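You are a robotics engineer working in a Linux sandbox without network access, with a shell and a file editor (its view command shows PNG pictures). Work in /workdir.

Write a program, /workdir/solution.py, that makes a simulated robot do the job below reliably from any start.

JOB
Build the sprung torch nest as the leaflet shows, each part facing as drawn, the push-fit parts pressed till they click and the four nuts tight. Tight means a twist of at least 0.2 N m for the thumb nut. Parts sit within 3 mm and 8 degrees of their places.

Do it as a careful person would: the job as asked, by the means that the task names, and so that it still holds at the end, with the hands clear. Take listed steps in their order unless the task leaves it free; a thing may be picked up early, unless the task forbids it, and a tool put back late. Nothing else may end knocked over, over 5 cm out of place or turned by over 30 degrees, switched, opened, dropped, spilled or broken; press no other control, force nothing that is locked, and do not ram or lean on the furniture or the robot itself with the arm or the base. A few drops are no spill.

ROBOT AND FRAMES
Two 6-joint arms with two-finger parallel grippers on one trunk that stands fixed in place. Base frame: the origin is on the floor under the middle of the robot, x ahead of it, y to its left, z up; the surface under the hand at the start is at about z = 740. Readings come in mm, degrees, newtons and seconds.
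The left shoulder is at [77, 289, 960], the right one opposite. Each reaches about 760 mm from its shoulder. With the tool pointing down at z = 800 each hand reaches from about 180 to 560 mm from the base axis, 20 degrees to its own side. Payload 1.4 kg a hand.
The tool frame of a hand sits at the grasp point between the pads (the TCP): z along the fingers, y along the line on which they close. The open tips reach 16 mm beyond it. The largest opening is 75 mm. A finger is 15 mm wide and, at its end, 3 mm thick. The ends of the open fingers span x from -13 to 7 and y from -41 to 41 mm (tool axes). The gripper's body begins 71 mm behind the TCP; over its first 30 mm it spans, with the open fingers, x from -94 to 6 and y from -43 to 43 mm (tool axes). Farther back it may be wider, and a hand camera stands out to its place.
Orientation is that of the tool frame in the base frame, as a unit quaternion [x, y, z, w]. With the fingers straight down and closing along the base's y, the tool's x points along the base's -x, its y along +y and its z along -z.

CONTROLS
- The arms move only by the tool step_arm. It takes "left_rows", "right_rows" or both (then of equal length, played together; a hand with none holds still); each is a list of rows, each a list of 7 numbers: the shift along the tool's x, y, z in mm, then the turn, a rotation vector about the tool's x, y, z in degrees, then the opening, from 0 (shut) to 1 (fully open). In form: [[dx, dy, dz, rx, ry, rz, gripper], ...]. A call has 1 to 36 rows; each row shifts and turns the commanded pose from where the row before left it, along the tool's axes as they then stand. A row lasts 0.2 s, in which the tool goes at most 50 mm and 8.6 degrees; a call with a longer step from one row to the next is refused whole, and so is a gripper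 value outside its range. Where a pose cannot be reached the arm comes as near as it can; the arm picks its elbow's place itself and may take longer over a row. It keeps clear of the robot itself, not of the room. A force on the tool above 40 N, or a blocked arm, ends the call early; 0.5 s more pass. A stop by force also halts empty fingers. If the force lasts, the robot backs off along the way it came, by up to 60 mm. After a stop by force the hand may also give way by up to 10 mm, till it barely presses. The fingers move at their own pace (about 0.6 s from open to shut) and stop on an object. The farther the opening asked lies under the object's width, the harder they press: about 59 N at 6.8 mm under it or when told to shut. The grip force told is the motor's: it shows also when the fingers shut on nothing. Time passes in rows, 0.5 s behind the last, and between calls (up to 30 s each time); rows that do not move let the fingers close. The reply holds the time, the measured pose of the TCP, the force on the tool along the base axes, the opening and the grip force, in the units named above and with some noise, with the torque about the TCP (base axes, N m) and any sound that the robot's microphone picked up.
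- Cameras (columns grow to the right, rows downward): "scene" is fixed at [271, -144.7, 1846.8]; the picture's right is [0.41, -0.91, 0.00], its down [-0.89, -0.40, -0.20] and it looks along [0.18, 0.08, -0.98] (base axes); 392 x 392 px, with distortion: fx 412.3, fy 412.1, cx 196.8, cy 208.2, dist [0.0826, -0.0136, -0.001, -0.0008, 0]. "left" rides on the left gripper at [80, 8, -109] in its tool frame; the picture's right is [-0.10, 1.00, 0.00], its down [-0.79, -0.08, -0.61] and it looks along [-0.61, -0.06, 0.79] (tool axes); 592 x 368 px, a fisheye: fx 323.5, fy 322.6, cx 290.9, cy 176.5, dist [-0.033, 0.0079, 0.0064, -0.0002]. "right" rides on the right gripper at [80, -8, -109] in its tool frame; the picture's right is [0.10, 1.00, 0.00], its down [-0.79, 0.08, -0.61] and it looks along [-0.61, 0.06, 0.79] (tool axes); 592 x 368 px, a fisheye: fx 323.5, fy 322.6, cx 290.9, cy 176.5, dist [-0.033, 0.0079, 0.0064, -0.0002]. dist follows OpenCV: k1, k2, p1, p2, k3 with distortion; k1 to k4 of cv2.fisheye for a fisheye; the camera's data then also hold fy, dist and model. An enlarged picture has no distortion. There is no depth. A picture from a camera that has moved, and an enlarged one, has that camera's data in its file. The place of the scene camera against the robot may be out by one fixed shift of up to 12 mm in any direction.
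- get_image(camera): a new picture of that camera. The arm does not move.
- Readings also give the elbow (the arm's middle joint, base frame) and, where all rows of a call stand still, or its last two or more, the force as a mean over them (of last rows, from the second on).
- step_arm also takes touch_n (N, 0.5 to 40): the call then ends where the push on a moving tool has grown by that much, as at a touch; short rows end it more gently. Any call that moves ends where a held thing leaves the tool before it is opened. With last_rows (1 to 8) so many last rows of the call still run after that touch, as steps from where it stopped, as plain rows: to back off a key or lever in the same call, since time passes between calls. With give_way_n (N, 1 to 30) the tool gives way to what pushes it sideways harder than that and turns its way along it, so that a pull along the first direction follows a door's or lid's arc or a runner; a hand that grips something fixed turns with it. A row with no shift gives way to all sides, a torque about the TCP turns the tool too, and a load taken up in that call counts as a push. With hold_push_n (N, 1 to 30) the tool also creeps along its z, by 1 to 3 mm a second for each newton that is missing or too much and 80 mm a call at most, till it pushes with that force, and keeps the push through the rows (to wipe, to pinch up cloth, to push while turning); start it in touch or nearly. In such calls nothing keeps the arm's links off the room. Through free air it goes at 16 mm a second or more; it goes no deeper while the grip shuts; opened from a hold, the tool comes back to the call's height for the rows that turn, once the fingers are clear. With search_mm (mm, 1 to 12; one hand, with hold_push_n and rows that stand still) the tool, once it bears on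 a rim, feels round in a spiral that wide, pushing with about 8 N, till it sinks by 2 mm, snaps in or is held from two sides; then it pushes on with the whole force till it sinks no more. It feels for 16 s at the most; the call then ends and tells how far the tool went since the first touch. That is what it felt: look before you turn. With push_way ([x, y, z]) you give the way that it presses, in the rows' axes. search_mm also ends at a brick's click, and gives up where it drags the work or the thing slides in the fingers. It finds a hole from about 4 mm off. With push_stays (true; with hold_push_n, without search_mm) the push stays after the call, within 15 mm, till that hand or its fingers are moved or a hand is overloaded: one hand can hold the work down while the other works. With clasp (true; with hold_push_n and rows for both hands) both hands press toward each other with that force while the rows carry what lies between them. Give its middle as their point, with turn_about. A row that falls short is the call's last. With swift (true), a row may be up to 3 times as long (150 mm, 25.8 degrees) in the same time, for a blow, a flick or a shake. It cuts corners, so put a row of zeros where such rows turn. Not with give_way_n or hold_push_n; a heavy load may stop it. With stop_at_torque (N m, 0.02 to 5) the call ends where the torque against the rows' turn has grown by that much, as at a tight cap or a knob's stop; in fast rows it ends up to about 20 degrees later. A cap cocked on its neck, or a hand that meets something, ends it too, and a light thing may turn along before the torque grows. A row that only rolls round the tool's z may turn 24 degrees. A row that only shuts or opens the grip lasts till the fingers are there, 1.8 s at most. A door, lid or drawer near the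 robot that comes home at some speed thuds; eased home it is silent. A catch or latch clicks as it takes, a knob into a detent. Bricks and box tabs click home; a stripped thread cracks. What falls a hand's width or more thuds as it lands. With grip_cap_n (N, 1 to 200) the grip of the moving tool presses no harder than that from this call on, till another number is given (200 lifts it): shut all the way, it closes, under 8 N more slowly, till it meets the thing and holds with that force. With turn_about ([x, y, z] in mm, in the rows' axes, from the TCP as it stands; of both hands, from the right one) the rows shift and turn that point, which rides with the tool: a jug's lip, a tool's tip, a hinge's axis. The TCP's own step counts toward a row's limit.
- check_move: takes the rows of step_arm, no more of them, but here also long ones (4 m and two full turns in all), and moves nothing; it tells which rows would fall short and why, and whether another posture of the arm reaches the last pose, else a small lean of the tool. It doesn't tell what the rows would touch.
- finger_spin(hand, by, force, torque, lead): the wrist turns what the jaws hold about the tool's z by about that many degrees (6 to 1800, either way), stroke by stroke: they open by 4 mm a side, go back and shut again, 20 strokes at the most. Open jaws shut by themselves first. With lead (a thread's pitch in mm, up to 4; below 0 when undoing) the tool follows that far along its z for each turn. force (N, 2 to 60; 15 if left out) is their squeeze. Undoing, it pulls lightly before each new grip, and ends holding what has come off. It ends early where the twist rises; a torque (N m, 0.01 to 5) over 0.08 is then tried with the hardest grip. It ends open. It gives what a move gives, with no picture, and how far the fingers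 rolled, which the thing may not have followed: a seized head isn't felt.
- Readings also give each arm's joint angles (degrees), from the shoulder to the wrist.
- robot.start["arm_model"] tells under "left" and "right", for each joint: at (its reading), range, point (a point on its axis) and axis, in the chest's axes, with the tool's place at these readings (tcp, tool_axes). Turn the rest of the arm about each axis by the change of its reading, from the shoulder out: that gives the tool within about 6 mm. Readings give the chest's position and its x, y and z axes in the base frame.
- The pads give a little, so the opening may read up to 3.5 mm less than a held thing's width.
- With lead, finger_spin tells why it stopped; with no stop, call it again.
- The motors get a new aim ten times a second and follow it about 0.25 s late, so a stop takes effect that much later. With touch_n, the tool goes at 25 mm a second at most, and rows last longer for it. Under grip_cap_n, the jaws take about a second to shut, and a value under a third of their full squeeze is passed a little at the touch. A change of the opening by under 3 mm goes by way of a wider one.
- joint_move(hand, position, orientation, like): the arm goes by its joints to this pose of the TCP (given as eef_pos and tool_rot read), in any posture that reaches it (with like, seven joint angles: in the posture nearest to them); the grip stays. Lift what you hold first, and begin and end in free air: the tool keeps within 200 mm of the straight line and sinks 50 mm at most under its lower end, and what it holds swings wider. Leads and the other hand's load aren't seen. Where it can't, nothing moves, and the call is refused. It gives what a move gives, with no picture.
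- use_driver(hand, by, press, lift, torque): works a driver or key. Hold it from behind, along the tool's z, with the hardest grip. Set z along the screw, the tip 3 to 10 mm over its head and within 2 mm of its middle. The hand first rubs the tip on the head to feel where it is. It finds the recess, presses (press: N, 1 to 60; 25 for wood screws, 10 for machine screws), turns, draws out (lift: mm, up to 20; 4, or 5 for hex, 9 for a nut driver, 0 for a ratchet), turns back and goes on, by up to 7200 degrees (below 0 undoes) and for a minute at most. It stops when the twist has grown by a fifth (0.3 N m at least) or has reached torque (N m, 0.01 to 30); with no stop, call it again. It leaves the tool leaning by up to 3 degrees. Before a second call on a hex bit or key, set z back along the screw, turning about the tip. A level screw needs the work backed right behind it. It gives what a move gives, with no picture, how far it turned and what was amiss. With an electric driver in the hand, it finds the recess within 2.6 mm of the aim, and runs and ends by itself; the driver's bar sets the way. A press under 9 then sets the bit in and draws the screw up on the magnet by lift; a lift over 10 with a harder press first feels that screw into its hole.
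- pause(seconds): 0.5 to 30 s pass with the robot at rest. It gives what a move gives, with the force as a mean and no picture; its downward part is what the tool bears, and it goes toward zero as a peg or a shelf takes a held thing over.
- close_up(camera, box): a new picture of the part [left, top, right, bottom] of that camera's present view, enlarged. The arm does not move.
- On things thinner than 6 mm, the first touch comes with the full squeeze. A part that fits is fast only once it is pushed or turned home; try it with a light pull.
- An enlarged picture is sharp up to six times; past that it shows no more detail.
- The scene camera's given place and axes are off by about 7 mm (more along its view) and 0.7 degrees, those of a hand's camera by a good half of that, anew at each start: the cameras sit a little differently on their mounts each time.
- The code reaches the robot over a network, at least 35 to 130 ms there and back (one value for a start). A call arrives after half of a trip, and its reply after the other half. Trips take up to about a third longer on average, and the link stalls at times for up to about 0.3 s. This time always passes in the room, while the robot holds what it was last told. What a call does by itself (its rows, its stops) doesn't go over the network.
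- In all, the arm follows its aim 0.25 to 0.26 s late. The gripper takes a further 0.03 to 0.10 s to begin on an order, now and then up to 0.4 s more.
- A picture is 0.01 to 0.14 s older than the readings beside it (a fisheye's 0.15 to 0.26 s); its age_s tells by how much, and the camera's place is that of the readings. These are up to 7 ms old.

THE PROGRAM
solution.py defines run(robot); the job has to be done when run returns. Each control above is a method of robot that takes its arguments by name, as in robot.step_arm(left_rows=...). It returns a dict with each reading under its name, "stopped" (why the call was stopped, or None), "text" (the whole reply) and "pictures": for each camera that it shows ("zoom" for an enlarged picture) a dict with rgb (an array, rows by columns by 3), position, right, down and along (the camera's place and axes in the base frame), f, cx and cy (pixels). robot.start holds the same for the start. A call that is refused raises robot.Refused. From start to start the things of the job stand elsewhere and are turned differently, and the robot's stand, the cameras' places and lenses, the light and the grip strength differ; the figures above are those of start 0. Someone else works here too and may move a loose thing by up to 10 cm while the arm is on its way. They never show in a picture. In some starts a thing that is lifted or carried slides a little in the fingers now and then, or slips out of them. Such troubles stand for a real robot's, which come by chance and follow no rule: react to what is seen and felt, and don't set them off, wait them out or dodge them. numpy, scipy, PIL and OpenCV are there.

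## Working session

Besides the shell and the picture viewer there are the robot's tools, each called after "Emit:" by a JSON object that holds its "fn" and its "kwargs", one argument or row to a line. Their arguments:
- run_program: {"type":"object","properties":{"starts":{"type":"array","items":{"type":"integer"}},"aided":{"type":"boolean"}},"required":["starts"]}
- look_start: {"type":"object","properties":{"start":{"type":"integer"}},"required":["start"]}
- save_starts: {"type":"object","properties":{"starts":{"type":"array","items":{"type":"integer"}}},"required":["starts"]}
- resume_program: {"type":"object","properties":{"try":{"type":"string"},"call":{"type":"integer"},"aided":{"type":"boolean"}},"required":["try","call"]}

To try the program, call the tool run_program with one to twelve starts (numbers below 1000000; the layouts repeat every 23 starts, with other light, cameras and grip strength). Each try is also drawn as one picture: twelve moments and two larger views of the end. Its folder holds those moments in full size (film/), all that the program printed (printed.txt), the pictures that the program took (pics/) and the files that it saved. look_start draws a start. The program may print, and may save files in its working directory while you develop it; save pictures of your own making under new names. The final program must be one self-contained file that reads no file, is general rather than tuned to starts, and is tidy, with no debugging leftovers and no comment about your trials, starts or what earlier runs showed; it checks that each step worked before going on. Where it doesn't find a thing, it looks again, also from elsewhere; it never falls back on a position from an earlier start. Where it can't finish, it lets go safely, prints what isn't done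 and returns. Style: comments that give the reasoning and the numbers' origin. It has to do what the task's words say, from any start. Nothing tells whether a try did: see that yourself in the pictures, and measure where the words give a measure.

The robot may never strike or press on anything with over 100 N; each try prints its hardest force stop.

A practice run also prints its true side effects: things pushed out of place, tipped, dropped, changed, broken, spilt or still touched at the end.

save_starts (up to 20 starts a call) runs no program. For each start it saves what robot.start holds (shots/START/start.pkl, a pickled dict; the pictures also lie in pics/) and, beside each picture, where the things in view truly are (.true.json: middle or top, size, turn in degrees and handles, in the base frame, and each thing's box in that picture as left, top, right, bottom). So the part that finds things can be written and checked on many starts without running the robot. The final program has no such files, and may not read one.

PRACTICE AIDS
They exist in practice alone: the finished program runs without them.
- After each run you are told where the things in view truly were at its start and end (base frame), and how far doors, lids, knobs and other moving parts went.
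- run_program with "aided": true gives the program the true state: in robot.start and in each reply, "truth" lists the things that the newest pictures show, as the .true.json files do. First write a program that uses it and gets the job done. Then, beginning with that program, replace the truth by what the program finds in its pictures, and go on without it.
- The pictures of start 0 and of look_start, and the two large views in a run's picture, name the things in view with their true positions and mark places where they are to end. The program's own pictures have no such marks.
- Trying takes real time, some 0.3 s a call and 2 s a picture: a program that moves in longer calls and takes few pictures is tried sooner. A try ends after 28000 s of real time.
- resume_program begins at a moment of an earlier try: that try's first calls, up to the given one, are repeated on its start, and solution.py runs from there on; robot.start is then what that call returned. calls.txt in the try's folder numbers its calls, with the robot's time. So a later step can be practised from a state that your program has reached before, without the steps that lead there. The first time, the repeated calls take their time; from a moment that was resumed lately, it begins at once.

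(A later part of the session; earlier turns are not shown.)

Emit:
{"fn": "run_program", "kwargs": {
  "starts": [71,72,73,74,75,76,77,78,79,80,81,82]
}}

```text
start 71: the program ran to its end; ended at 2320 s after 1298 calls; force stops 0; side effects: none; picture: runs/058_start71/film.png
truly, at the start (base frame, mm): nest base middle [600.0, -55.0, 779.0], turned -90.0 degrees; die spring middle [476.0, 158.0, 755.0], turned 128.0 degrees; die spring middle [414.0, 82.0, 755.0], turned 54.0 degrees; die spring middle [602.0, 123.0, 755.0], turned 35.0 degrees; die spring middle [362.0, 192.0, 755.0], turned -140.0 degrees; nest plate middle [718.0, 162.0, 751.0], turned -91.0 degrees; guide bush middle [379.0, -41.0, 748.0], turned 30.0 degrees; guide bush middle [526.0, -268.0, 748.0], turned -60.0 degrees; guide bush middle [516.0, -214.0, 748.0], turned 134.0 degrees; guide bush middle [429.0, -88.0, 748.0], turned -149.0 degrees; limit switch middle [714.0, -316.0, 755.0], turned -64.0 degrees; stop buffer middle [543.0, 318.0, 753.0], turned 13.0 degrees; stop buffer middle [561.0, 180.0, 753.0], turned 88.0 degrees; thumb nut middle [428.0, -212.0, 747.0], turned 143.0 degrees; thumb nut middle [702.0, 28.0, 747.0], turned -10.0 degrees; thumb nut middle [484.0, 36.0, 747.0], turned -34.0 degrees
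truly, at the end (base frame, mm): nest base middle [600.0, -55.0, 779.0], turned -90.0 degrees; die spring middle [634.0, 31.0, 773.0], turned 128.0 degrees; die spring middle [565.0, -141.0, 773.0], turned 25.0 degrees; die spring middle [566.0, 31.0, 773.0], turned 24.0 degrees; nest plate middle [599.0, -55.0, 798.0], turned -90.0 degrees; guide bush middle [634.0, -141.0, 796.0], turned 10.0 degrees; guide bush middle [634.0, 31.0, 796.0], turned 19.0 degrees; guide bush middle [565.0, -141.0, 796.0], turned 154.0 degrees; guide bush middle [566.0, 31.0, 796.0], turned -130.0 degrees; thumb nut middle [566.0, -141.0, 811.0], turned 149.0 degrees; thumb nut middle [634.0, -141.0, 811.0], turned -50.0 degrees; thumb nut middle [566.0, 31.0, 811.0], turned -23.0 degrees; thumb nut middle [634.0, 31.0, 811.0], turned 57.0 degrees; sensor unit middle [595.0, -55.0, 805.0], turned -90.0 degrees; nest ring middle [599.0, -107.0, 805.0], turned 84.0 degrees; holder tube middle [599.0, -3.0, 852.0], turned -90.0 degrees
The nest is built.

start 72: the program ran to its end; ended at 1008 s after 554 calls; force stops 0; side effects: none; picture: runs/058_start72/film.png
truly, at the start (base frame, mm): nest base middle [573.0, -147.0, 779.0], turned -94.0 degrees; die spring middle [441.0, 141.0, 755.0], turned -16.0 degrees; die spring middle [518.0, 76.0, 755.0], turned -9.0 degrees; die spring middle [359.0, 38.0, 755.0], turned 78.0 degrees; die spring middle [459.0, -20.0, 755.0], turned -89.0 degrees; nest plate middle [656.0, 145.0, 751.0], turned 94.0 degrees; guide bush middle [383.0, -89.0, 748.0], turned -55.0 degrees; guide bush middle [667.0, -75.0, 748.0], turned -80.0 degrees; guide bush middle [335.0, -464.0, 748.0], turned -103.0 degrees; guide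 bush middle [393.0, -408.0, 748.0], turned 130.0 degrees; limit switch middle [285.0, -31.0, 755.0], turned 89.0 degrees; stop buffer middle [489.0, 221.0, 753.0], turned -111.0 degrees; stop buffer middle [622.0, 2.0, 753.0], turned 86.0 degrees; thumb nut middle [535.0, -407.0, 747.0], turned 64.0 degrees; thumb nut middle [373.0, -325.0, 747.0], turned 83.0 degrees; thumb nut middle [728.0, -379.0, 747.0], turned 20.0 degrees
truly, at the end (base frame, mm): nest base middle [573.0, -147.0, 779.0], turned -94.0 degrees; die spring middle [441.0, 141.0, 755.0], turned -16.0 degrees; die spring middle [518.0, 76.0, 755.0], turned -9.0 degrees; die spring middle [359.0, 38.0, 755.0], turned 78.0 degrees; die spring middle [459.0, -20.0, 755.0], turned -89.0 degrees; nest plate middle [656.0, 145.0, 751.0], turned 94.0 degrees; guide bush middle [383.0, -89.0, 748.0], turned -55.0 degrees; guide bush middle [476.0, -348.0, 748.0], turned -140.0 degrees; guide bush middle [335.0, -464.0, 748.0], turned -103.0 degrees; guide bush middle [393.0, -408.0, 748.0], turned 130.0 degrees; limit switch middle [285.0, -31.0, 755.0], turned 89.0 degrees; stop buffer middle [489.0, 221.0, 753.0], turned -111.0 degrees; stop buffer middle [622.0, 2.0, 753.0], turned 86.0 degrees; thumb nut middle [535.0, -407.0, 747.0], turned 64.0 degrees; thumb nut middle [373.0, -325.0, 747.0], turned 83.0 degrees; thumb nut middle [728.0, -379.0, 747.0], turned 20.0 degrees
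Trouble with the limit switch: no limit switch is to be seen
Trouble with the limit switch: no limit switch is to be seen
Trouble with the limit switch: no limit switch is to be seen
Trouble with the limit switch: no limit switch is to be seen
Trouble with the limit switch: no limit switch is to be seen
Trouble with the limit switch: no limit switch is to be seen
Trouble with the limit switch: no limit switch is to be seen
Trouble with the limit switch: no limit switch is to be seen
Trouble with the limit switch: no limit switch is to be seen
Trouble with the limit switch: no limit switch is to be seen
Cannot go on: many tries did not fit the limit switch
Not done: limit switch, stop buffer, stop buffer, red spring, red spring, blue spring, blue spring, plate, guide bush, guide bush, guide bush, guide bush, thumb nut, thumb nut, thumb nut, thumb nut, sensor, ring, tube

start 73: the program ran to its end; ended at 2276 s after 1238 calls; force stops 0; side effects: none; picture: runs/058_start73/film.png
truly, at the start (base frame, mm): nest base middle [564.0, -64.0, 779.0], turned -97.0 degrees; die spring middle [570.0, 102.0, 755.0], turned 162.0 degrees; die spring middle [335.0, -61.0, 755.0], turned -17.0 degrees; die spring middle [400.0, -32.0, 755.0], turned 158.0 degrees; die spring middle [488.0, 102.0, 755.0], turned -151.0 degrees; nest plate middle [622.0, 235.0, 751.0], turned 92.0 degrees; guide bush middle [358.0, -135.0, 748.0], turned -156.0 degrees; guide bush middle [674.0, -207.0, 748.0], turned 54.0 degrees; guide bush middle [667.0, 13.0, 748.0], turned 169.0 degrees; guide bush middle [450.0, -250.0, 748.0], turned 113.0 degrees; limit switch middle [448.0, -126.0, 755.0], turned 58.0 degrees; stop buffer middle [378.0, 173.0, 753.0],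 turned 164.0 degrees; stop buffer middle [393.0, 16.0, 753.0], turned -16.0 degrees; thumb nut middle [432.0, -325.0, 747.0], turned 92.0 degrees; thumb nut middle [546.0, -220.0, 747.0], turned 44.0 degrees; thumb nut middle [623.0, -269.0, 747.0], turned 143.0 degrees
truly, at the end (base frame, mm): nest base middle [564.0, -64.0, 779.0], turned -98.0 degrees; die spring middle [541.0, 26.0, 773.0], turned 155.0 degrees; die spring middle [518.0, -145.0, 773.0], turned -44.0 degrees; die spring middle [587.0, -154.0, 773.0], turned -179.0 degrees; nest plate middle [564.0, -64.0, 798.0], turned -98.0 degrees; guide bush middle [542.0, 25.0, 796.0], turned -136.0 degrees; guide bush middle [586.0, -154.0, 796.0], turned 54.0 degrees; guide bush middle [609.0, 16.0, 796.0], turned -165.0 degrees; guide bush middle [518.0, -145.0, 796.0], turned 113.0 degrees; limit switch middle [564.0, -65.0, 773.0], turned -97.0 degrees; thumb nut middle [609.0, 16.0, 811.0], turned 151.0 degrees; thumb nut middle [541.0, 25.0, 811.0], turned 7.0 degrees; thumb nut middle [519.0, -145.0, 811.0], turned 99.0 degrees; thumb nut middle [586.0, -154.0, 811.0], turned 124.0 degrees; sensor unit middle [559.0, -64.0, 805.0], turned -97.0 degrees; nest ring middle [557.0, -116.0, 805.0], turned -141.0 degrees
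Trouble with the sensor: the sensor is not where it should be
The nest is built.

start 74: the program ran to its end; ended at 2159 s after 1166 calls; force stops 0; side effects: none; picture: runs/058_start74/film.png
truly, at the start (base frame, mm): nest base middle [532.0, -78.0, 779.0], turned -90.0 degrees; die spring middle [338.0, -10.0, 755.0], turned 102.0 degrees; die spring middle [533.0, 212.0, 755.0], turned -20.0 degrees; die spring middle [403.0, -183.0, 755.0], turned 40.0 degrees; die spring middle [293.0, 9.0, 755.0], turned 136.0 degrees; nest plate middle [639.0, 202.0, 751.0], turned 71.0 degrees; guide bush middle [423.0, -12.0, 748.0], turned 15.0 degrees; guide bush middle [588.0, -315.0, 748.0], turned 91.0 degrees; guide bush middle [499.0, -271.0, 748.0], turned -134.0 degrees; guide bush middle [682.0, -279.0, 748.0], turned 123.0 degrees; limit switch middle [690.0, -97.0, 755.0], turned -53.0 degrees; stop buffer middle [401.0, 49.0, 753.0], turned -160.0 degrees; stop buffer middle [465.0, 144.0, 753.0], turned -125.0 degrees; thumb nut middle [465.0, -346.0, 747.0], turned -161.0 degrees; thumb nut middle [371.0, -331.0, 747.0], turned 81.0 degrees; thumb nut middle [317.0, -242.0, 747.0], turned -136.0 degrees
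truly, at the end (base frame, mm): nest base middle [532.0, -78.0, 779.0], turned -91.0 degrees; die spring middle [499.0, 8.0, 773.0], turned 105.0 degrees; die spring middle [567.0, 8.0, 773.0], turned 49.0 degrees; die spring middle [497.0, -164.0, 773.0], turned 95.0 degrees; nest plate middle [532.0, -78.0, 798.0], turned -91.0 degrees; guide bush middle [499.0, 8.0, 796.0], turned 2.0 degrees; guide bush middle [565.0, -164.0, 796.0], turned 158.0 degrees; guide bush middle [497.0, -164.0, 796.0], turned -118.0 degrees; guide bush middle [567.0, 8.0, 796.0], turned -179.0 degrees; stop buffer middle [532.0, -130.0, 771.0], turned -145.0 degrees; thumb nut middle [497.0, -164.0, 811.0], turned -130.0 degrees; thumb nut middle [565.0, -164.0, 811.0], turned 40.0 degrees; thumb nut middle [567.0, 8.0, 811.0], turned -88.0 degrees; thumb nut middle [499.0, 8.0, 811.0], turned 166.0 degrees; sensor unit middle [528.0, -78.0, 805.0], turned -90.0 degrees; nest ring middle [532.0, -130.0, 805.0], turned -78.0 degrees
Trouble with the red spring: the red spring is not where it should be
The nest is built.

start 75: the program ran to its end; ended at 3167 s after 1696 calls; force stops 1, the hardest at 40 N; side effects: none; picture: runs/058_start75/film.png
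truly, at the start (base frame, mm): nest base middle [561.0, -76.0, 779.0], turned -87.0 degrees; die spring middle [745.0, 186.0, 755.0], turned -100.0 degrees; die spring middle [348.0, 189.0, 755.0], turned -160.0 degrees; die spring middle [359.0, 29.0, 755.0], turned 108.0 degrees; die spring middle [555.0, 133.0, 755.0], turned 57.0 degrees; nest plate middle [658.0, 166.0, 751.0], turned -90.0 degrees; guide bush middle [363.0, -124.0, 748.0], turned -23.0 degrees; guide bush middle [600.0, -366.0, 748.0], turned -115.0 degrees; guide bush middle [333.0, -46.0, 748.0], turned -68.0 degrees; guide bush middle [429.0, -121.0, 748.0], turned -41.0 degrees; limit switch middle [444.0, 297.0, 755.0], turned 51.0 degrees; stop buffer middle [409.0, 46.0, 753.0], turned -18.0 degrees; stop buffer middle [441.0, -19.0, 753.0], turned 112.0 degrees; thumb nut middle [626.0, -264.0, 747.0], turned 116.0 degrees; thumb nut middle [302.0, -184.0, 747.0], turned 42.0 degrees; thumb nut middle [327.0, -365.0, 747.0], turned -81.0 degrees
truly, at the end (base frame, mm): nest base middle [561.0, -75.0, 779.0], turned -87.0 degrees; die spring middle [523.0, 9.0, 773.0], turned 120.0 degrees; die spring middle [531.0, -163.0, 773.0], turned 7.0 degrees; nest plate middle [561.0, -75.0, 798.0], turned -87.0 degrees; guide bush middle [591.0, 12.0, 796.0], turned -12.0 degrees; guide bush middle [599.0, -160.0, 796.0], turned -125.0 degrees; guide bush middle [523.0, 9.0, 796.0], turned -44.0 degrees; thumb nut middle [503.0, -250.0, 747.0], turned 166.0 degrees; thumb nut middle [523.0, 9.0, 811.0], turned -82.0 degrees; thumb nut middle [327.0, -365.0, 747.0], turned -81.0 degrees; thumb nut middle [532.0, -163.0, 811.0], turned 10.0 degrees; sensor unit middle [735.0, -19.0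, 749.0], turned -2.0 degrees; nest ring middle [428.0, -184.0, 749.0], turned 5.0 degrees; holder tube middle [504.0, -334.0, 796.0], turned 76.0 degrees; sealing washer middle [490.0, 405.0, 744.0], turned -90.0 degrees; switch button middle [460.0, 455.0, 747.0], turned -90.0 degrees
Trouble with the limit switch: the fingers closed on 0 mm, not on the sensor
Trouble with the limit switch: stopped in row 4 (right hand): the force on the tool passed its limit at 40 N (the readings are from after the stop); the commanded pose is now the measured one
Trouble with the limit switch: the fingers closed on 0 mm, not on the sensor
Trouble with the limit switch: the fingers closed on 0 mm, not on the sensor
Trouble with the guide bush: the guide bush does not go on
Trouble with the thumb nut: stopped in row 8 (right hand): the held thing left the tool; the commanded pose is now the measured one
Trouble with the thumb nut: the thumb nut is not where it should be
Trouble with the thumb nut: the thumb nut does not go on
Trouble with the thumb nut: the thumb nut does not go on
Trouble with the thumb nut: the thumb nut does not go on
Trouble with the thumb nut: the thumb nut does not go on
Trouble with the thumb nut: the thumb nut does not go on
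Trouble with the thumb nut: the thumb nut does not go on
Trouble with the thumb nut: the thumb nut does not go on
Trouble with the thumb nut: the thumb nut does not go on
Trouble with the thumb nut: the thumb nut does not go on
Cannot go on: many tries did not fit the thumb nut
Not done: thumb nut, thumb nut, thumb nut, sensor, ring, tube

start 76: the program ran to its end; ended at 1916 s after 1036 calls; force stops 0; side effects: none; picture: runs/058_start76/film.png
truly, at the start (base frame, mm): nest base middle [526.0, -160.0, 779.0], turned -92.0 degrees; die spring middle [419.0, 56.0, 755.0], turned 105.0 degrees; die spring middle [449.0, -2.0, 755.0], turned -143.0 degrees; die spring middle [465.0, 142.0, 755.0], turned -97.0 degrees; die spring middle [660.0, -90.0, 755.0], turned 65.0 degrees; nest plate middle [640.0, 91.0, 751.0], turned -93.0 degrees; guide bush middle [421.0, -278.0, 748.0], turned -21.0 degrees; guide bush middle [580.0, -457.0, 748.0], turned -105.0 degrees; guide bush middle [486.0, -436.0, 748.0], turned -64.0 degrees; guide bush middle [686.0, -184.0, 748.0], turned 122.0 degrees; limit switch middle [372.0, -282.0, 755.0], turned 172.0 degrees; stop buffer middle [520.0, -5.0, 753.0], turned -65.0 degrees; stop buffer middle [415.0, 191.0, 753.0], turned 0.0 degrees; thumb nut middle [396.0, -466.0, 747.0], turned 19.0 degrees; thumb nut middle [302.0, -208.0, 747.0], turned 158.0 degrees; thumb nut middle [632.0, -255.0, 747.0], turned -83.0 degrees
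truly, at the end (base frame, mm): nest base middle [526.0, -160.0, 779.0], turned -92.0 degrees; die spring middle [495.0, -73.0, 773.0], turned 91.0 degrees; die spring middle [487.0, -245.0, 773.0], turned -175.0 degrees; die spring middle [563.0, -76.0, 773.0], turned -119.0 degrees; die spring middle [556.0, -247.0, 773.0], turned 62.0 degrees; nest plate middle [525.0, -160.0, 798.0], turned -92.0 degrees; guide bush middle [495.0, -73.0, 796.0], turned 5.0 degrees; guide bush middle [556.0, -248.0, 796.0], turned -98.0 degrees; guide bush middle [488.0, -245.0, 796.0], turned -70.0 degrees; limit switch middle [526.0, -160.0, 773.0], turned -92.0 degrees; stop buffer middle [528.0, -108.0, 771.0], turned -68.0 degrees; stop buffer middle [523.0, -212.0, 771.0], turned -64.0 degrees; thumb nut middle [556.0, -248.0, 811.0], turned 101.0 degrees; thumb nut middle [488.0, -245.0, 811.0], turned 89.0 degrees; thumb nut middle [495.0, -73.0, 811.0], turned -131.0 degrees; thumb nut middle [563.0, -76.0, 811.0], turned 45.0 degrees
The nest is built.

start 77: the program ran to its end; ended at 2494 s after 1334 calls; force stops 0; side effects: none; picture: runs/058_start77/film.png
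truly, at the start (base frame, mm): nest base middle [550.0, -105.0, 779.0], turned -90.0 degrees; die spring middle [642.0, 14.0, 755.0], turned -133.0 degrees; die spring middle [435.0, 256.0, 755.0], turned 128.0 degrees; die spring middle [523.0, 47.0, 755.0], turned -157.0 degrees; die spring middle [533.0, 234.0, 755.0], turned -123.0 degrees; nest plate middle [660.0, 165.0, 751.0], turned 92.0 degrees; guide bush middle [304.0, -184.0, 748.0], turned -36.0 degrees; guide bush middle [409.0, -271.0, 748.0], turned -110.0 degrees; guide bush middle [457.0, -360.0, 748.0], turned 139.0 degrees; guide bush middle [473.0, -296.0, 748.0], turned -115.0 degrees; limit switch middle [405.0, 104.0, 755.0], turned 111.0 degrees; stop buffer middle [479.0, 48.0, 753.0], turned 106.0 degrees; stop buffer middle [411.0, -170.0, 753.0], turned 172.0 degrees; thumb nut middle [662.0, -249.0, 747.0], turned -24.0 degrees; thumb nut middle [460.0, -84.0, 747.0], turned -96.0 degrees; thumb nut middle [464.0, -163.0, 747.0], turned 148.0 degrees
truly, at the end (base frame, mm): nest base middle [550.0, -105.0, 779.0], turned -90.0 degrees; die spring middle [516.0, -18.0, 773.0], turned -158.0 degrees; die spring middle [516.0, -191.0, 773.0], turned 105.0 degrees; nest plate middle [549.0, -105.0, 798.0], turned -90.0 degrees; guide bush middle [515.0, -19.0, 796.0], turned -98.0 degrees; guide bush middle [583.0, -191.0, 796.0], turned -101.0 degrees; guide bush middle [583.0, -19.0, 796.0], turned -72.0 degrees; guide bush middle [515.0, -191.0, 796.0], turned -108.0 degrees; thumb nut middle [583.0, -191.0, 811.0], turned -60.0 degrees; thumb nut middle [516.0, -19.0, 811.0], turned -147.0 degrees; thumb nut middle [515.0, -191.0, 811.0], turned 79.0 degrees; thumb nut middle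 [584.0, -19.0, 811.0], turned 116.0 degrees; sensor unit middle [545.0, -105.0, 805.0], turned -90.0 degrees; nest ring middle [549.0, -157.0, 805.0], turned 111.0 degrees; holder tube middle [549.0, -53.0, 852.0], turned -89.0 degrees; switch button middle [460.0, 405.0, 747.0], turned -90.0 degrees
Trouble with the blue spring: the blue spring is not where it should be
Trouble with the plate: stopped in row 30 (left hand): the held thing left the tool; the commanded pose is now the measured one
Trouble with the plate: stopped in row 36 (right hand): the held thing left the tool; the commanded pose is now the measured one
Trouble with the thumb nut: the thumb nut is not where it should be
The nest is built.

start 78: the program ran to its end; ended at 2302 s after 1313 calls; force stops 0; side effects: none; picture: runs/058_start78/film.png
truly, at the start (base frame, mm): nest base middle [609.0, -117.0, 779.0], turned -86.0 degrees; die spring middle [514.0, 78.0, 755.0], turned 126.0 degrees; die spring middle [451.0, -9.0, 755.0], turned -82.0 degrees; die spring middle [567.0, 218.0, 755.0], turned -7.0 degrees; die spring middle [361.0, 152.0, 755.0], turned 71.0 degrees; nest plate middle [700.0, 120.0, 751.0], turned -90.0 degrees; guide bush middle [741.0, -441.0, 748.0], turned -8.0 degrees; guide bush middle [374.0, -124.0, 748.0], turned 20.0 degrees; guide bush middle [634.0, -266.0, 748.0], turned -94.0 degrees; guide bush middle [445.0, -318.0, 748.0], turned -41.0 degrees; limit switch middle [514.0, 19.0, 755.0], turned 15.0 degrees; stop buffer middle [494.0, -89.0, 753.0], turned -19.0 degrees; stop buffer middle [411.0, 137.0, 753.0], turned 54.0 degrees; thumb nut middle [726.0, -202.0, 747.0], turned 146.0 degrees; thumb nut middle [582.0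, -299.0, 747.0], turned -143.0 degrees; thumb nut middle [513.0, -442.0, 747.0], turned 22.0 degrees
truly, at the end (base frame, mm): nest base middle [609.0, -117.0, 779.0], turned -86.0 degrees; die spring middle [568.0, -34.0, 773.0], turned 110.0 degrees; die spring middle [581.0, -205.0, 773.0], turned -108.0 degrees; die spring middle [637.0, -28.0, 773.0], turned -123.0 degrees; die spring middle [649.0, -200.0, 773.0], turned 31.0 degrees; nest plate middle [608.0, -117.0, 798.0], turned -86.0 degrees; guide bush middle [636.0, -29.0, 796.0], turned 54.0 degrees; guide bush middle [568.0, -34.0, 796.0], turned 10.0 degrees; guide bush middle [581.0, -205.0, 796.0], turned -83.0 degrees; guide bush middle [649.0, -200.0, 796.0], turned -28.0 degrees; limit switch middle [609.0, -117.0, 773.0], turned -85.0 degrees; stop buffer middle [613.0, -169.0, 771.0], turned 18.0 degrees; thumb nut middle [581.0, -205.0, 811.0], turned 90.0 degrees; thumb nut middle [568.0, -33.0, 811.0], turned -179.0 degrees; thumb nut middle [636.0, -28.0, 811.0], turned 80.0 degrees; thumb nut middle [649.0, -200.0, 811.0], turned -50.0 degrees
Trouble with the blue spring: the blue spring is not where it should be
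The nest is built.

start 79: the program ran to its end; ended at 2172 s after 1199 calls; force stops 0; side effects: none; picture: runs/058_start79/film.png
truly, at the start (base frame, mm): nest base middle [539.0, -57.0, 779.0], turned -89.0 degrees; die spring middle [649.0, -15.0, 755.0], turned -32.0 degrees; die spring middle [443.0, -3.0, 755.0], turned -16.0 degrees; die spring middle [383.0, 177.0, 755.0], turned -73.0 degrees; die spring middle [426.0, 238.0, 755.0], turned -53.0 degrees; nest plate middle [629.0, 202.0, 751.0], turned -82.0 degrees; guide bush middle [587.0, -359.0, 748.0], turned -28.0 degrees; guide bush middle [667.0, -396.0, 748.0], turned 162.0 degrees; guide bush middle [407.0, -114.0, 748.0], turned -53.0 degrees; guide bush middle [755.0, -298.0, 748.0], turned 142.0 degrees; limit switch middle [449.0, -280.0, 755.0], turned 128.0 degrees; stop buffer middle [674.0, -68.0, 753.0], turned 93.0 degrees; stop buffer middle [435.0, 65.0, 753.0], turned -154.0 degrees; thumb nut middle [418.0, -202.0, 747.0], turned -128.0 degrees; thumb nut middle [511.0, -245.0, 747.0], turned -9.0 degrees; thumb nut middle [444.0, -65.0, 747.0], turned -66.0 degrees
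truly, at the end (base frame, mm): nest base middle [538.0, -57.0, 779.0], turned -90.0 degrees; die spring middle [572.0, 30.0, 773.0], turned -30.0 degrees; die spring middle [504.0, -143.0, 773.0], turned -35.0 degrees; die spring middle [503.0, 29.0, 773.0], turned -82.0 degrees; nest plate middle [538.0, -57.0, 798.0], turned -90.0 degrees; guide bush middle [505.0, -143.0, 796.0], turned 2.0 degrees; guide bush middle [573.0, -143.0, 796.0], turned -129.0 degrees; guide bush middle [503.0, 29.0, 796.0], turned -54.0 degrees; guide bush middle [571.0, 29.0, 796.0], turned 151.0 degrees; thumb nut middle [573.0, -143.0, 811.0], turned 174.0 degrees; thumb nut middle [505.0, -143.0, 811.0], turned -49.0 degrees; thumb nut middle [504.0, 29.0, 811.0], turned -107.0 degrees; thumb nut middle [572.0, 29.0, 811.0], turned -131.0 degrees; sensor unit middle [533.0, -57.0, 805.0], turned -90.0 degrees; nest ring middle [538.0, -109.0, 805.0], turned -87.0 degrees; holder tube middle [537.0, -5.0, 852.0], turned -89.0 degrees
Trouble with the thumb nut: the thumb nut does not go on
The nest is built.

start 80: the program ran to its end; ended at 2106 s after 1156 calls; force stops 0; side effects: none; picture: runs/058_start80/film.png
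truly, at the start (base frame, mm): nest base middle [551.0, -52.0, 779.0], turned -97.0 degrees; die spring middle [444.0, -208.0, 755.0], turned -159.0 degrees; die spring middle [590.0, 309.0, 755.0], turned 91.0 degrees; die spring middle [549.0, -228.0, 755.0], turned 26.0 degrees; die spring middle [412.0, 228.0, 755.0], turned 14.0 degrees; nest plate middle [668.0, 224.0, 751.0], turned -93.0 degrees; guide bush middle [416.0, -71.0, 748.0], turned -18.0 degrees; guide bush middle [614.0, -200.0, 748.0], turned 60.0 degrees; guide bush middle [420.0, -255.0, 748.0], turned -14.0 degrees; guide bush middle [596.0, -273.0, 748.0], turned 48.0 degrees; limit switch middle [538.0, 118.0, 755.0], turned 171.0 degrees; stop buffer middle [433.0, 58.0, 753.0], turned -160.0 degrees; stop buffer middle [322.0, -10.0, 753.0], turned -25.0 degrees; thumb nut middle [319.0, -251.0, 747.0], turned 79.0 degrees; thumb nut middle [368.0, -267.0, 747.0], turned -142.0 degrees; thumb nut middle [677.0, -49.0, 747.0], turned 143.0 degrees
truly, at the end (base frame, mm): nest base middle [551.0, -52.0, 779.0], turned -97.0 degrees; die spring middle [528.0, 38.0, 773.0], turned -136.0 degrees; die spring middle [573.0, -142.0, 773.0], turned -38.0 degrees; die spring middle [507.0, -132.0, 773.0], turned -47.0 degrees; nest plate middle [551.0, -52.0, 798.0], turned -97.0 degrees; guide bush middle [528.0, 38.0, 796.0], turned -8.0 degrees; guide bush middle [506.0, -133.0, 796.0], turned 68.0 degrees; guide bush middle [595.0, 29.0, 796.0], turned 46.0 degrees; guide bush middle [574.0, -141.0, 796.0], turned 68.0 degrees; thumb nut middle [595.0, 29.0, 811.0], turned 120.0 degrees; thumb nut middle [574.0, -141.0, 811.0], turned -167.0 degrees; thumb nut middle [506.0, -133.0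, 811.0], turned 93.0 degrees; thumb nut middle [528.0, 38.0, 811.0], turned -152.0 degrees; sensor unit middle [546.0, -51.0, 805.0], turned -97.0 degrees; nest ring middle [544.0, -103.0, 805.0], turned -105.0 degrees; holder tube middle [557.0, 0.0, 852.0], turned -98.0 degrees
The nest is built.

start 81: the program ran to its end; ended at 2010 s after 1091 calls; force stops 0; side effects: none; picture: runs/058_start81/film.png
truly, at the start (base frame, mm): nest base middle [509.0, -42.0, 779.0], turned -97.0 degrees; die spring middle [563.0, 155.0, 755.0], turned -30.0 degrees; die spring middle [623.0, -82.0, 755.0], turned -176.0 degrees; die spring middle [503.0, 179.0, 755.0], turned -109.0 degrees; die spring middle [387.0, 1.0, 755.0], turned 50.0 degrees; nest plate middle [669.0, 128.0, 751.0], turned -89.0 degrees; guide bush middle [612.0, -24.0, 748.0], turned 141.0 degrees; guide bush middle [552.0, -304.0, 748.0], turned -98.0 degrees; guide bush middle [498.0, 111.0, 748.0], turned -123.0 degrees; guide bush middle [357.0, -282.0, 748.0], turned 24.0 degrees; limit switch middle [462.0, -217.0, 755.0], turned 179.0 degrees; stop buffer middle [393.0, 113.0, 753.0], turned 160.0 degrees; stop buffer middle [305.0, 196.0, 753.0], turned 113.0 degrees; thumb nut middle [497.0, -383.0, 747.0], turned 84.0 degrees; thumb nut middle [282.0, -77.0, 747.0], turned -56.0 degrees; thumb nut middle [659.0, -305.0, 747.0], turned -162.0 degrees
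truly, at the end (base frame, mm): nest base middle [509.0, -42.0, 779.0], turned -97.0 degrees; die spring middle [486.0, 48.0, 773.0], turned -47.0 degrees; die spring middle [531.0, -132.0, 773.0], turned 178.0 degrees; die spring middle [554.0, 39.0, 773.0], turned -124.0 degrees; die spring middle [464.0, -123.0, 773.0], turned 33.0 degrees; nest plate middle [509.0, -42.0, 798.0], turned -97.0 degrees; guide bush middle [553.0, 39.0, 796.0], turned 105.0 degrees; guide bush middle [464.0, -123.0, 796.0], turned -76.0 degrees; guide bush middle [486.0, 48.0, 796.0], turned -133.0 degrees; guide bush middle [531.0, -132.0, 796.0], turned 147.0 degrees; thumb nut middle [532.0, -131.0, 811.0], turned -171.0 degrees; thumb nut middle [486.0, 48.0, 811.0], turned -71.0 degrees; thumb nut middle [464.0, -123.0, 811.0], turned -142.0 degrees; thumb nut middle [554.0, 39.0, 811.0], turned 20.0 degrees; sensor unit middle [504.0, -41.0, 805.0], turned -97.0 degrees; nest ring middle [502.0, -94.0, 805.0], turned -150.0 degrees
Trouble with the thumb nut: the fingers do not come to the tube
The nest is built.

start 82: the program ran to its end; ended at 2162 s after 1177 calls; force stops 0; side effects: none; picture: runs/058_start82/film.png
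truly, at the start (base frame, mm): nest base middle [546.0, -63.0, 779.0], turned -91.0 degrees; die spring middle [328.0, 17.0, 755.0], turned 90.0 degrees; die spring middle [647.0, -101.0, 755.0], turned 142.0 degrees; die spring middle [416.0, 59.0, 755.0], turned 47.0 degrees; die spring middle [377.0, 2.0, 755.0], turned 108.0 degrees; nest plate middle [591.0, 154.0, 751.0], turned 1.0 degrees; guide bush middle [439.0, -21.0, 748.0], turned 87.0 degrees; guide bush middle [598.0, -201.0, 748.0], turned -174.0 degrees; guide bush middle [456.0, -209.0, 748.0], turned 21.0 degrees; guide bush middle [691.0, -195.0, 748.0], turned 160.0 degrees; limit switch middle [383.0, -184.0, 755.0], turned 85.0 degrees; stop buffer middle [443.0, 173.0, 753.0], turned 54.0 degrees; stop buffer middle [416.0, 238.0, 753.0], turned 107.0 degrees; thumb nut middle [581.0, -347.0, 747.0], turned 60.0 degrees; thumb nut middle [512.0, -296.0, 747.0], turned -25.0 degrees; thumb nut middle [426.0, -106.0, 747.0], turned 136.0 degrees
truly, at the end (base frame, mm): nest base middle [546.0, -63.0, 779.0], turned -91.0 degrees; die spring middle [514.0, 24.0, 773.0], turned 46.0 degrees; die spring middle [509.0, -149.0, 773.0], turned 87.0 degrees; nest plate middle [546.0, -63.0, 798.0], turned -91.0 degrees; guide bush middle [514.0, 24.0, 796.0], turned 93.0 degrees; guide bush middle [578.0, -150.0, 796.0], turned 154.0 degrees; guide bush middle [510.0, -148.0, 796.0], turned 30.0 degrees; guide bush middle [582.0, 22.0, 796.0], turned -177.0 degrees; thumb nut middle [582.0, 22.0, 811.0], turned 120.0 degrees; thumb nut middle [578.0, -150.0, 811.0], turned -8.0 degrees; thumb nut middle [514.0, 24.0, 811.0], turned 89.0 degrees; thumb nut middle [510.0, -148.0, 811.0],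 turned -36.0 degrees; sensor unit middle [541.0, -63.0, 805.0], turned -91.0 degrees; nest ring middle [544.0, -115.0, 805.0], turned 70.0 degrees; holder tube middle [547.0, -11.0, 852.0], turned -91.0 degrees; sealing washer middle [490.0, 405.0, 744.0], turned -90.0 degrees
Trouble with the stop buffer: the stop buffer is not where it should be
The nest is built.
```

```bash
cd /workdir/runs; for d in 058_*; do echo $d $(date -r $d/printed.txt +%T) $(date -r $(ls -t $d/pics/* | head -1) +%T); done; ls 058_start73/film; python3 - <<'E'
import cv2,glob,numpy as np
print(cv2.imread('058_start73/film.png').shape)
E
ls 058_start72/pics | head -70 | tr '\n' ' '; head -30 058_start72/calls.txt | cut -c1-150; grep -n "left the tool" 058_start75/calls.txt | cut -c1-200
```

```text
058_start71 18:39:03 00:00:00
058_start72 18:03:44 00:00:00
058_start73 18:39:09 00:00:00
058_start74 18:36:59 00:00:00
058_start75 19:13:13 00:00:00
058_start76 18:32:49 00:00:00
058_start77 18:40:38 00:00:00
058_start78 18:38:50 00:00:00
058_start79 18:38:30 00:00:00
058_start80 18:36:26 00:00:00
058_start81 18:33:27 00:00:00
058_start82 18:36:37 00:00:00
00_0s.png
01_61s.png
02_118s.png
03_204s.png
04_326s.png
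05_503s.png
06_808s.png
07_999s.png
08_1237s.png
09_1526s.png
10_1881s.png
11_2276s.png
(1000, 1280, 3)
000_left.json 000_left.png 000_right.json 000_right.png 000_scene.json 000_scene.png 004_left.json 004_left.png 006_left.json 006_left.png 009_left.json 009_left.png 011_left.json 011_left.png 014_left.json 014_left.png 018_right.json 018_right.png 020_right.json 020_right.png 023_right.json 023_right.png 025_right.json 025_right.png 028_right.json 028_right.png 032_left.json 032_left.png 035_left.json 035_left.png 037_left.json 037_left.png 040_left.json 040_left.png 042_left.json 042_left.png 045_left.json 045_left.png 049_right.json 049_right.png 051_right.json 051_right.png 054_right.json 054_right.png 056_right.json 056_right.png 059_right.json 059_right.png 061_right.json 061_right.png 064_zoom.json 064_zoom.png 067_zoom.json 067_zoom.png 071_zoom.json 071_zoom.png 076_zoom.json 076_zoom.png 085_left.json 085_left.png 087_left.json 087_left.png 089_left.json 089_left.png 092_left.json 092_left.png 094_left.json 094_left.png 098_right.json 098_right.png 1 2.8 s step_arm
2 5.7 s step_arm
3 5.8 s get_image
4 9.0 s step_arm
5 9.0 s get_image
6 12.0 s step_arm
7 12.0 s get_image
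8 15.4 s step_arm
9 15.5 s get_image
10 18.2 s step_arm
11 18.3 s get_image
12 21.5 s step_arm
13 23.4 s step_arm
14 23.5 s get_image
15 26.6 s step_arm
16 26.7 s get_image
17 29.9 s step_arm
18 29.9 s get_image
19 33.3 s step_arm
20 33.3 s get_image
21 36.1 s step_arm
22 36.2 s get_image
23 50.0 s step_arm
24 52.8 s step_arm
25 52.8 s get_image
26 56.2 s step_arm
27 56.3 s get_image
28 58.8 s step_arm
29 58.9 s get_image
30 62.5 s step_arm
```

View /workdir/runs/058_start75/film.png

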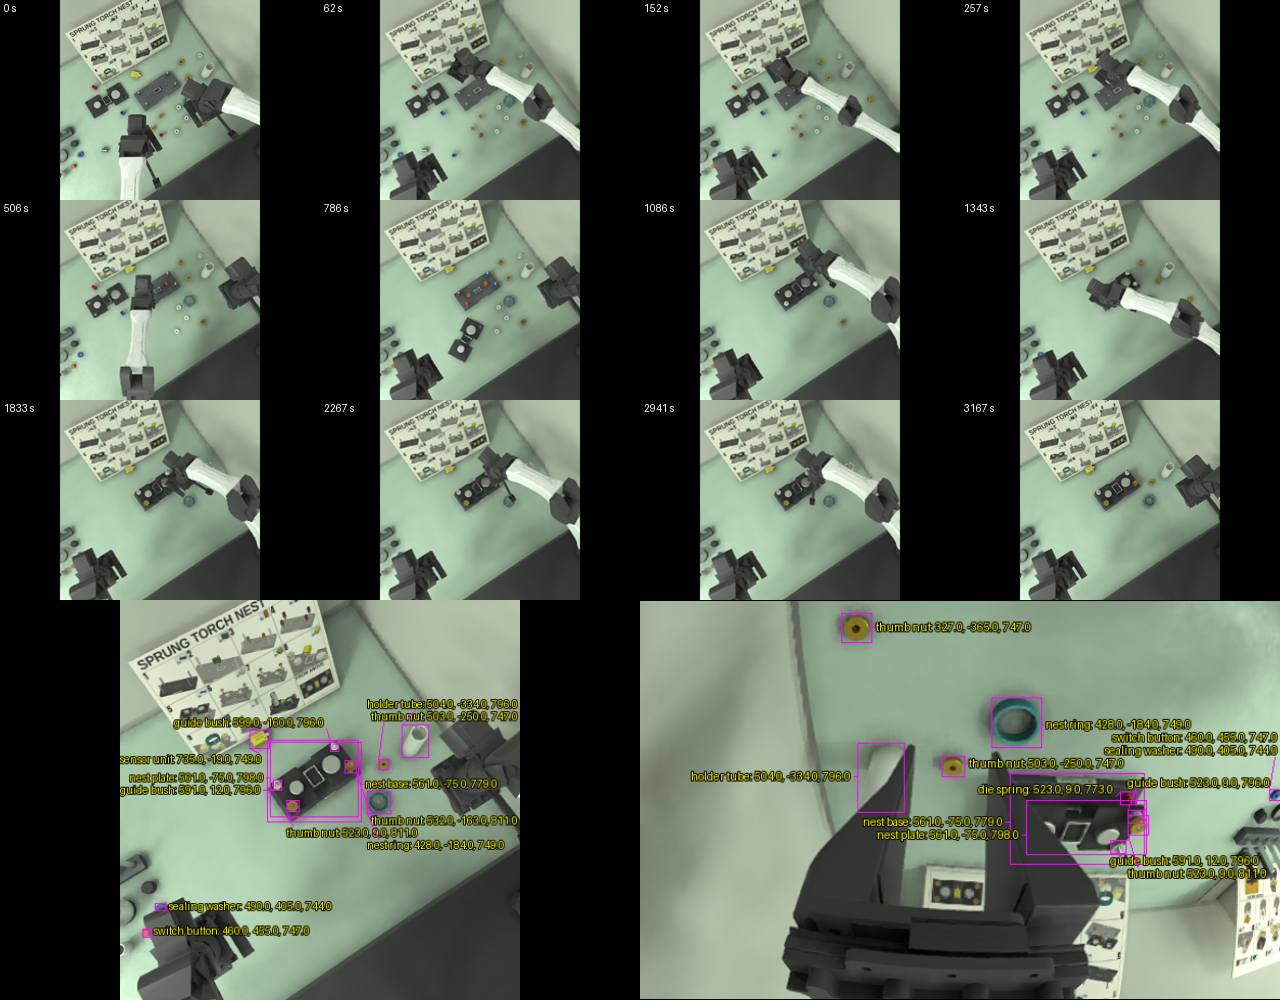

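View /workdir/runs/058_start72/film.png

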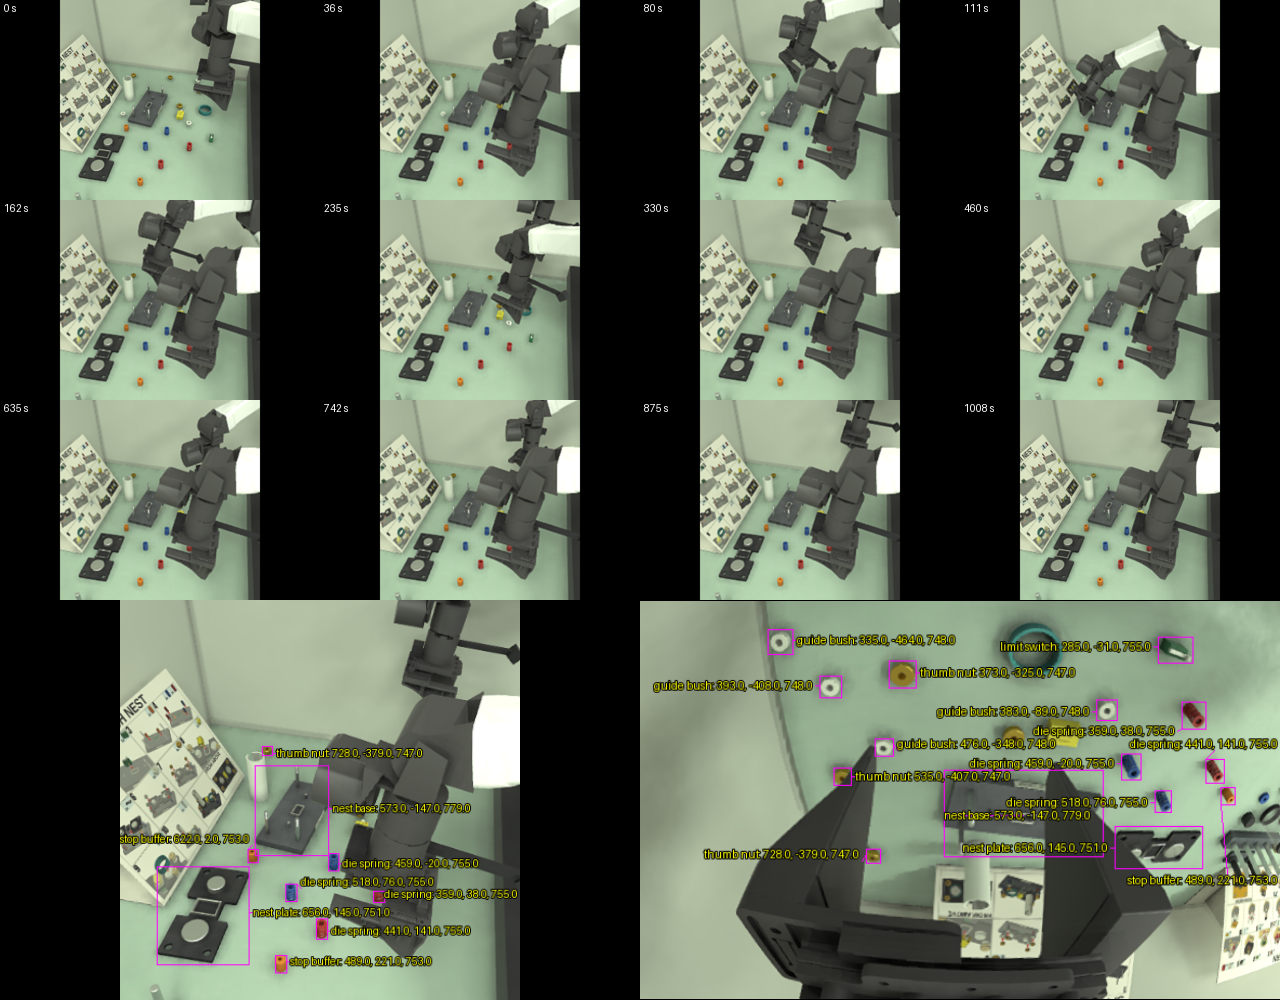

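Emit:
{"fn": "save_starts", "kwargs": {
  "starts": [72,75]
}}

```text
shots/72: start.pkl, pics/000_scene.true.json, pics/000_right.true.json, pics/000_left.true.json
shots/75: start.pkl, pics/000_scene.true.json, pics/000_right.true.json, pics/000_left.true.json
```

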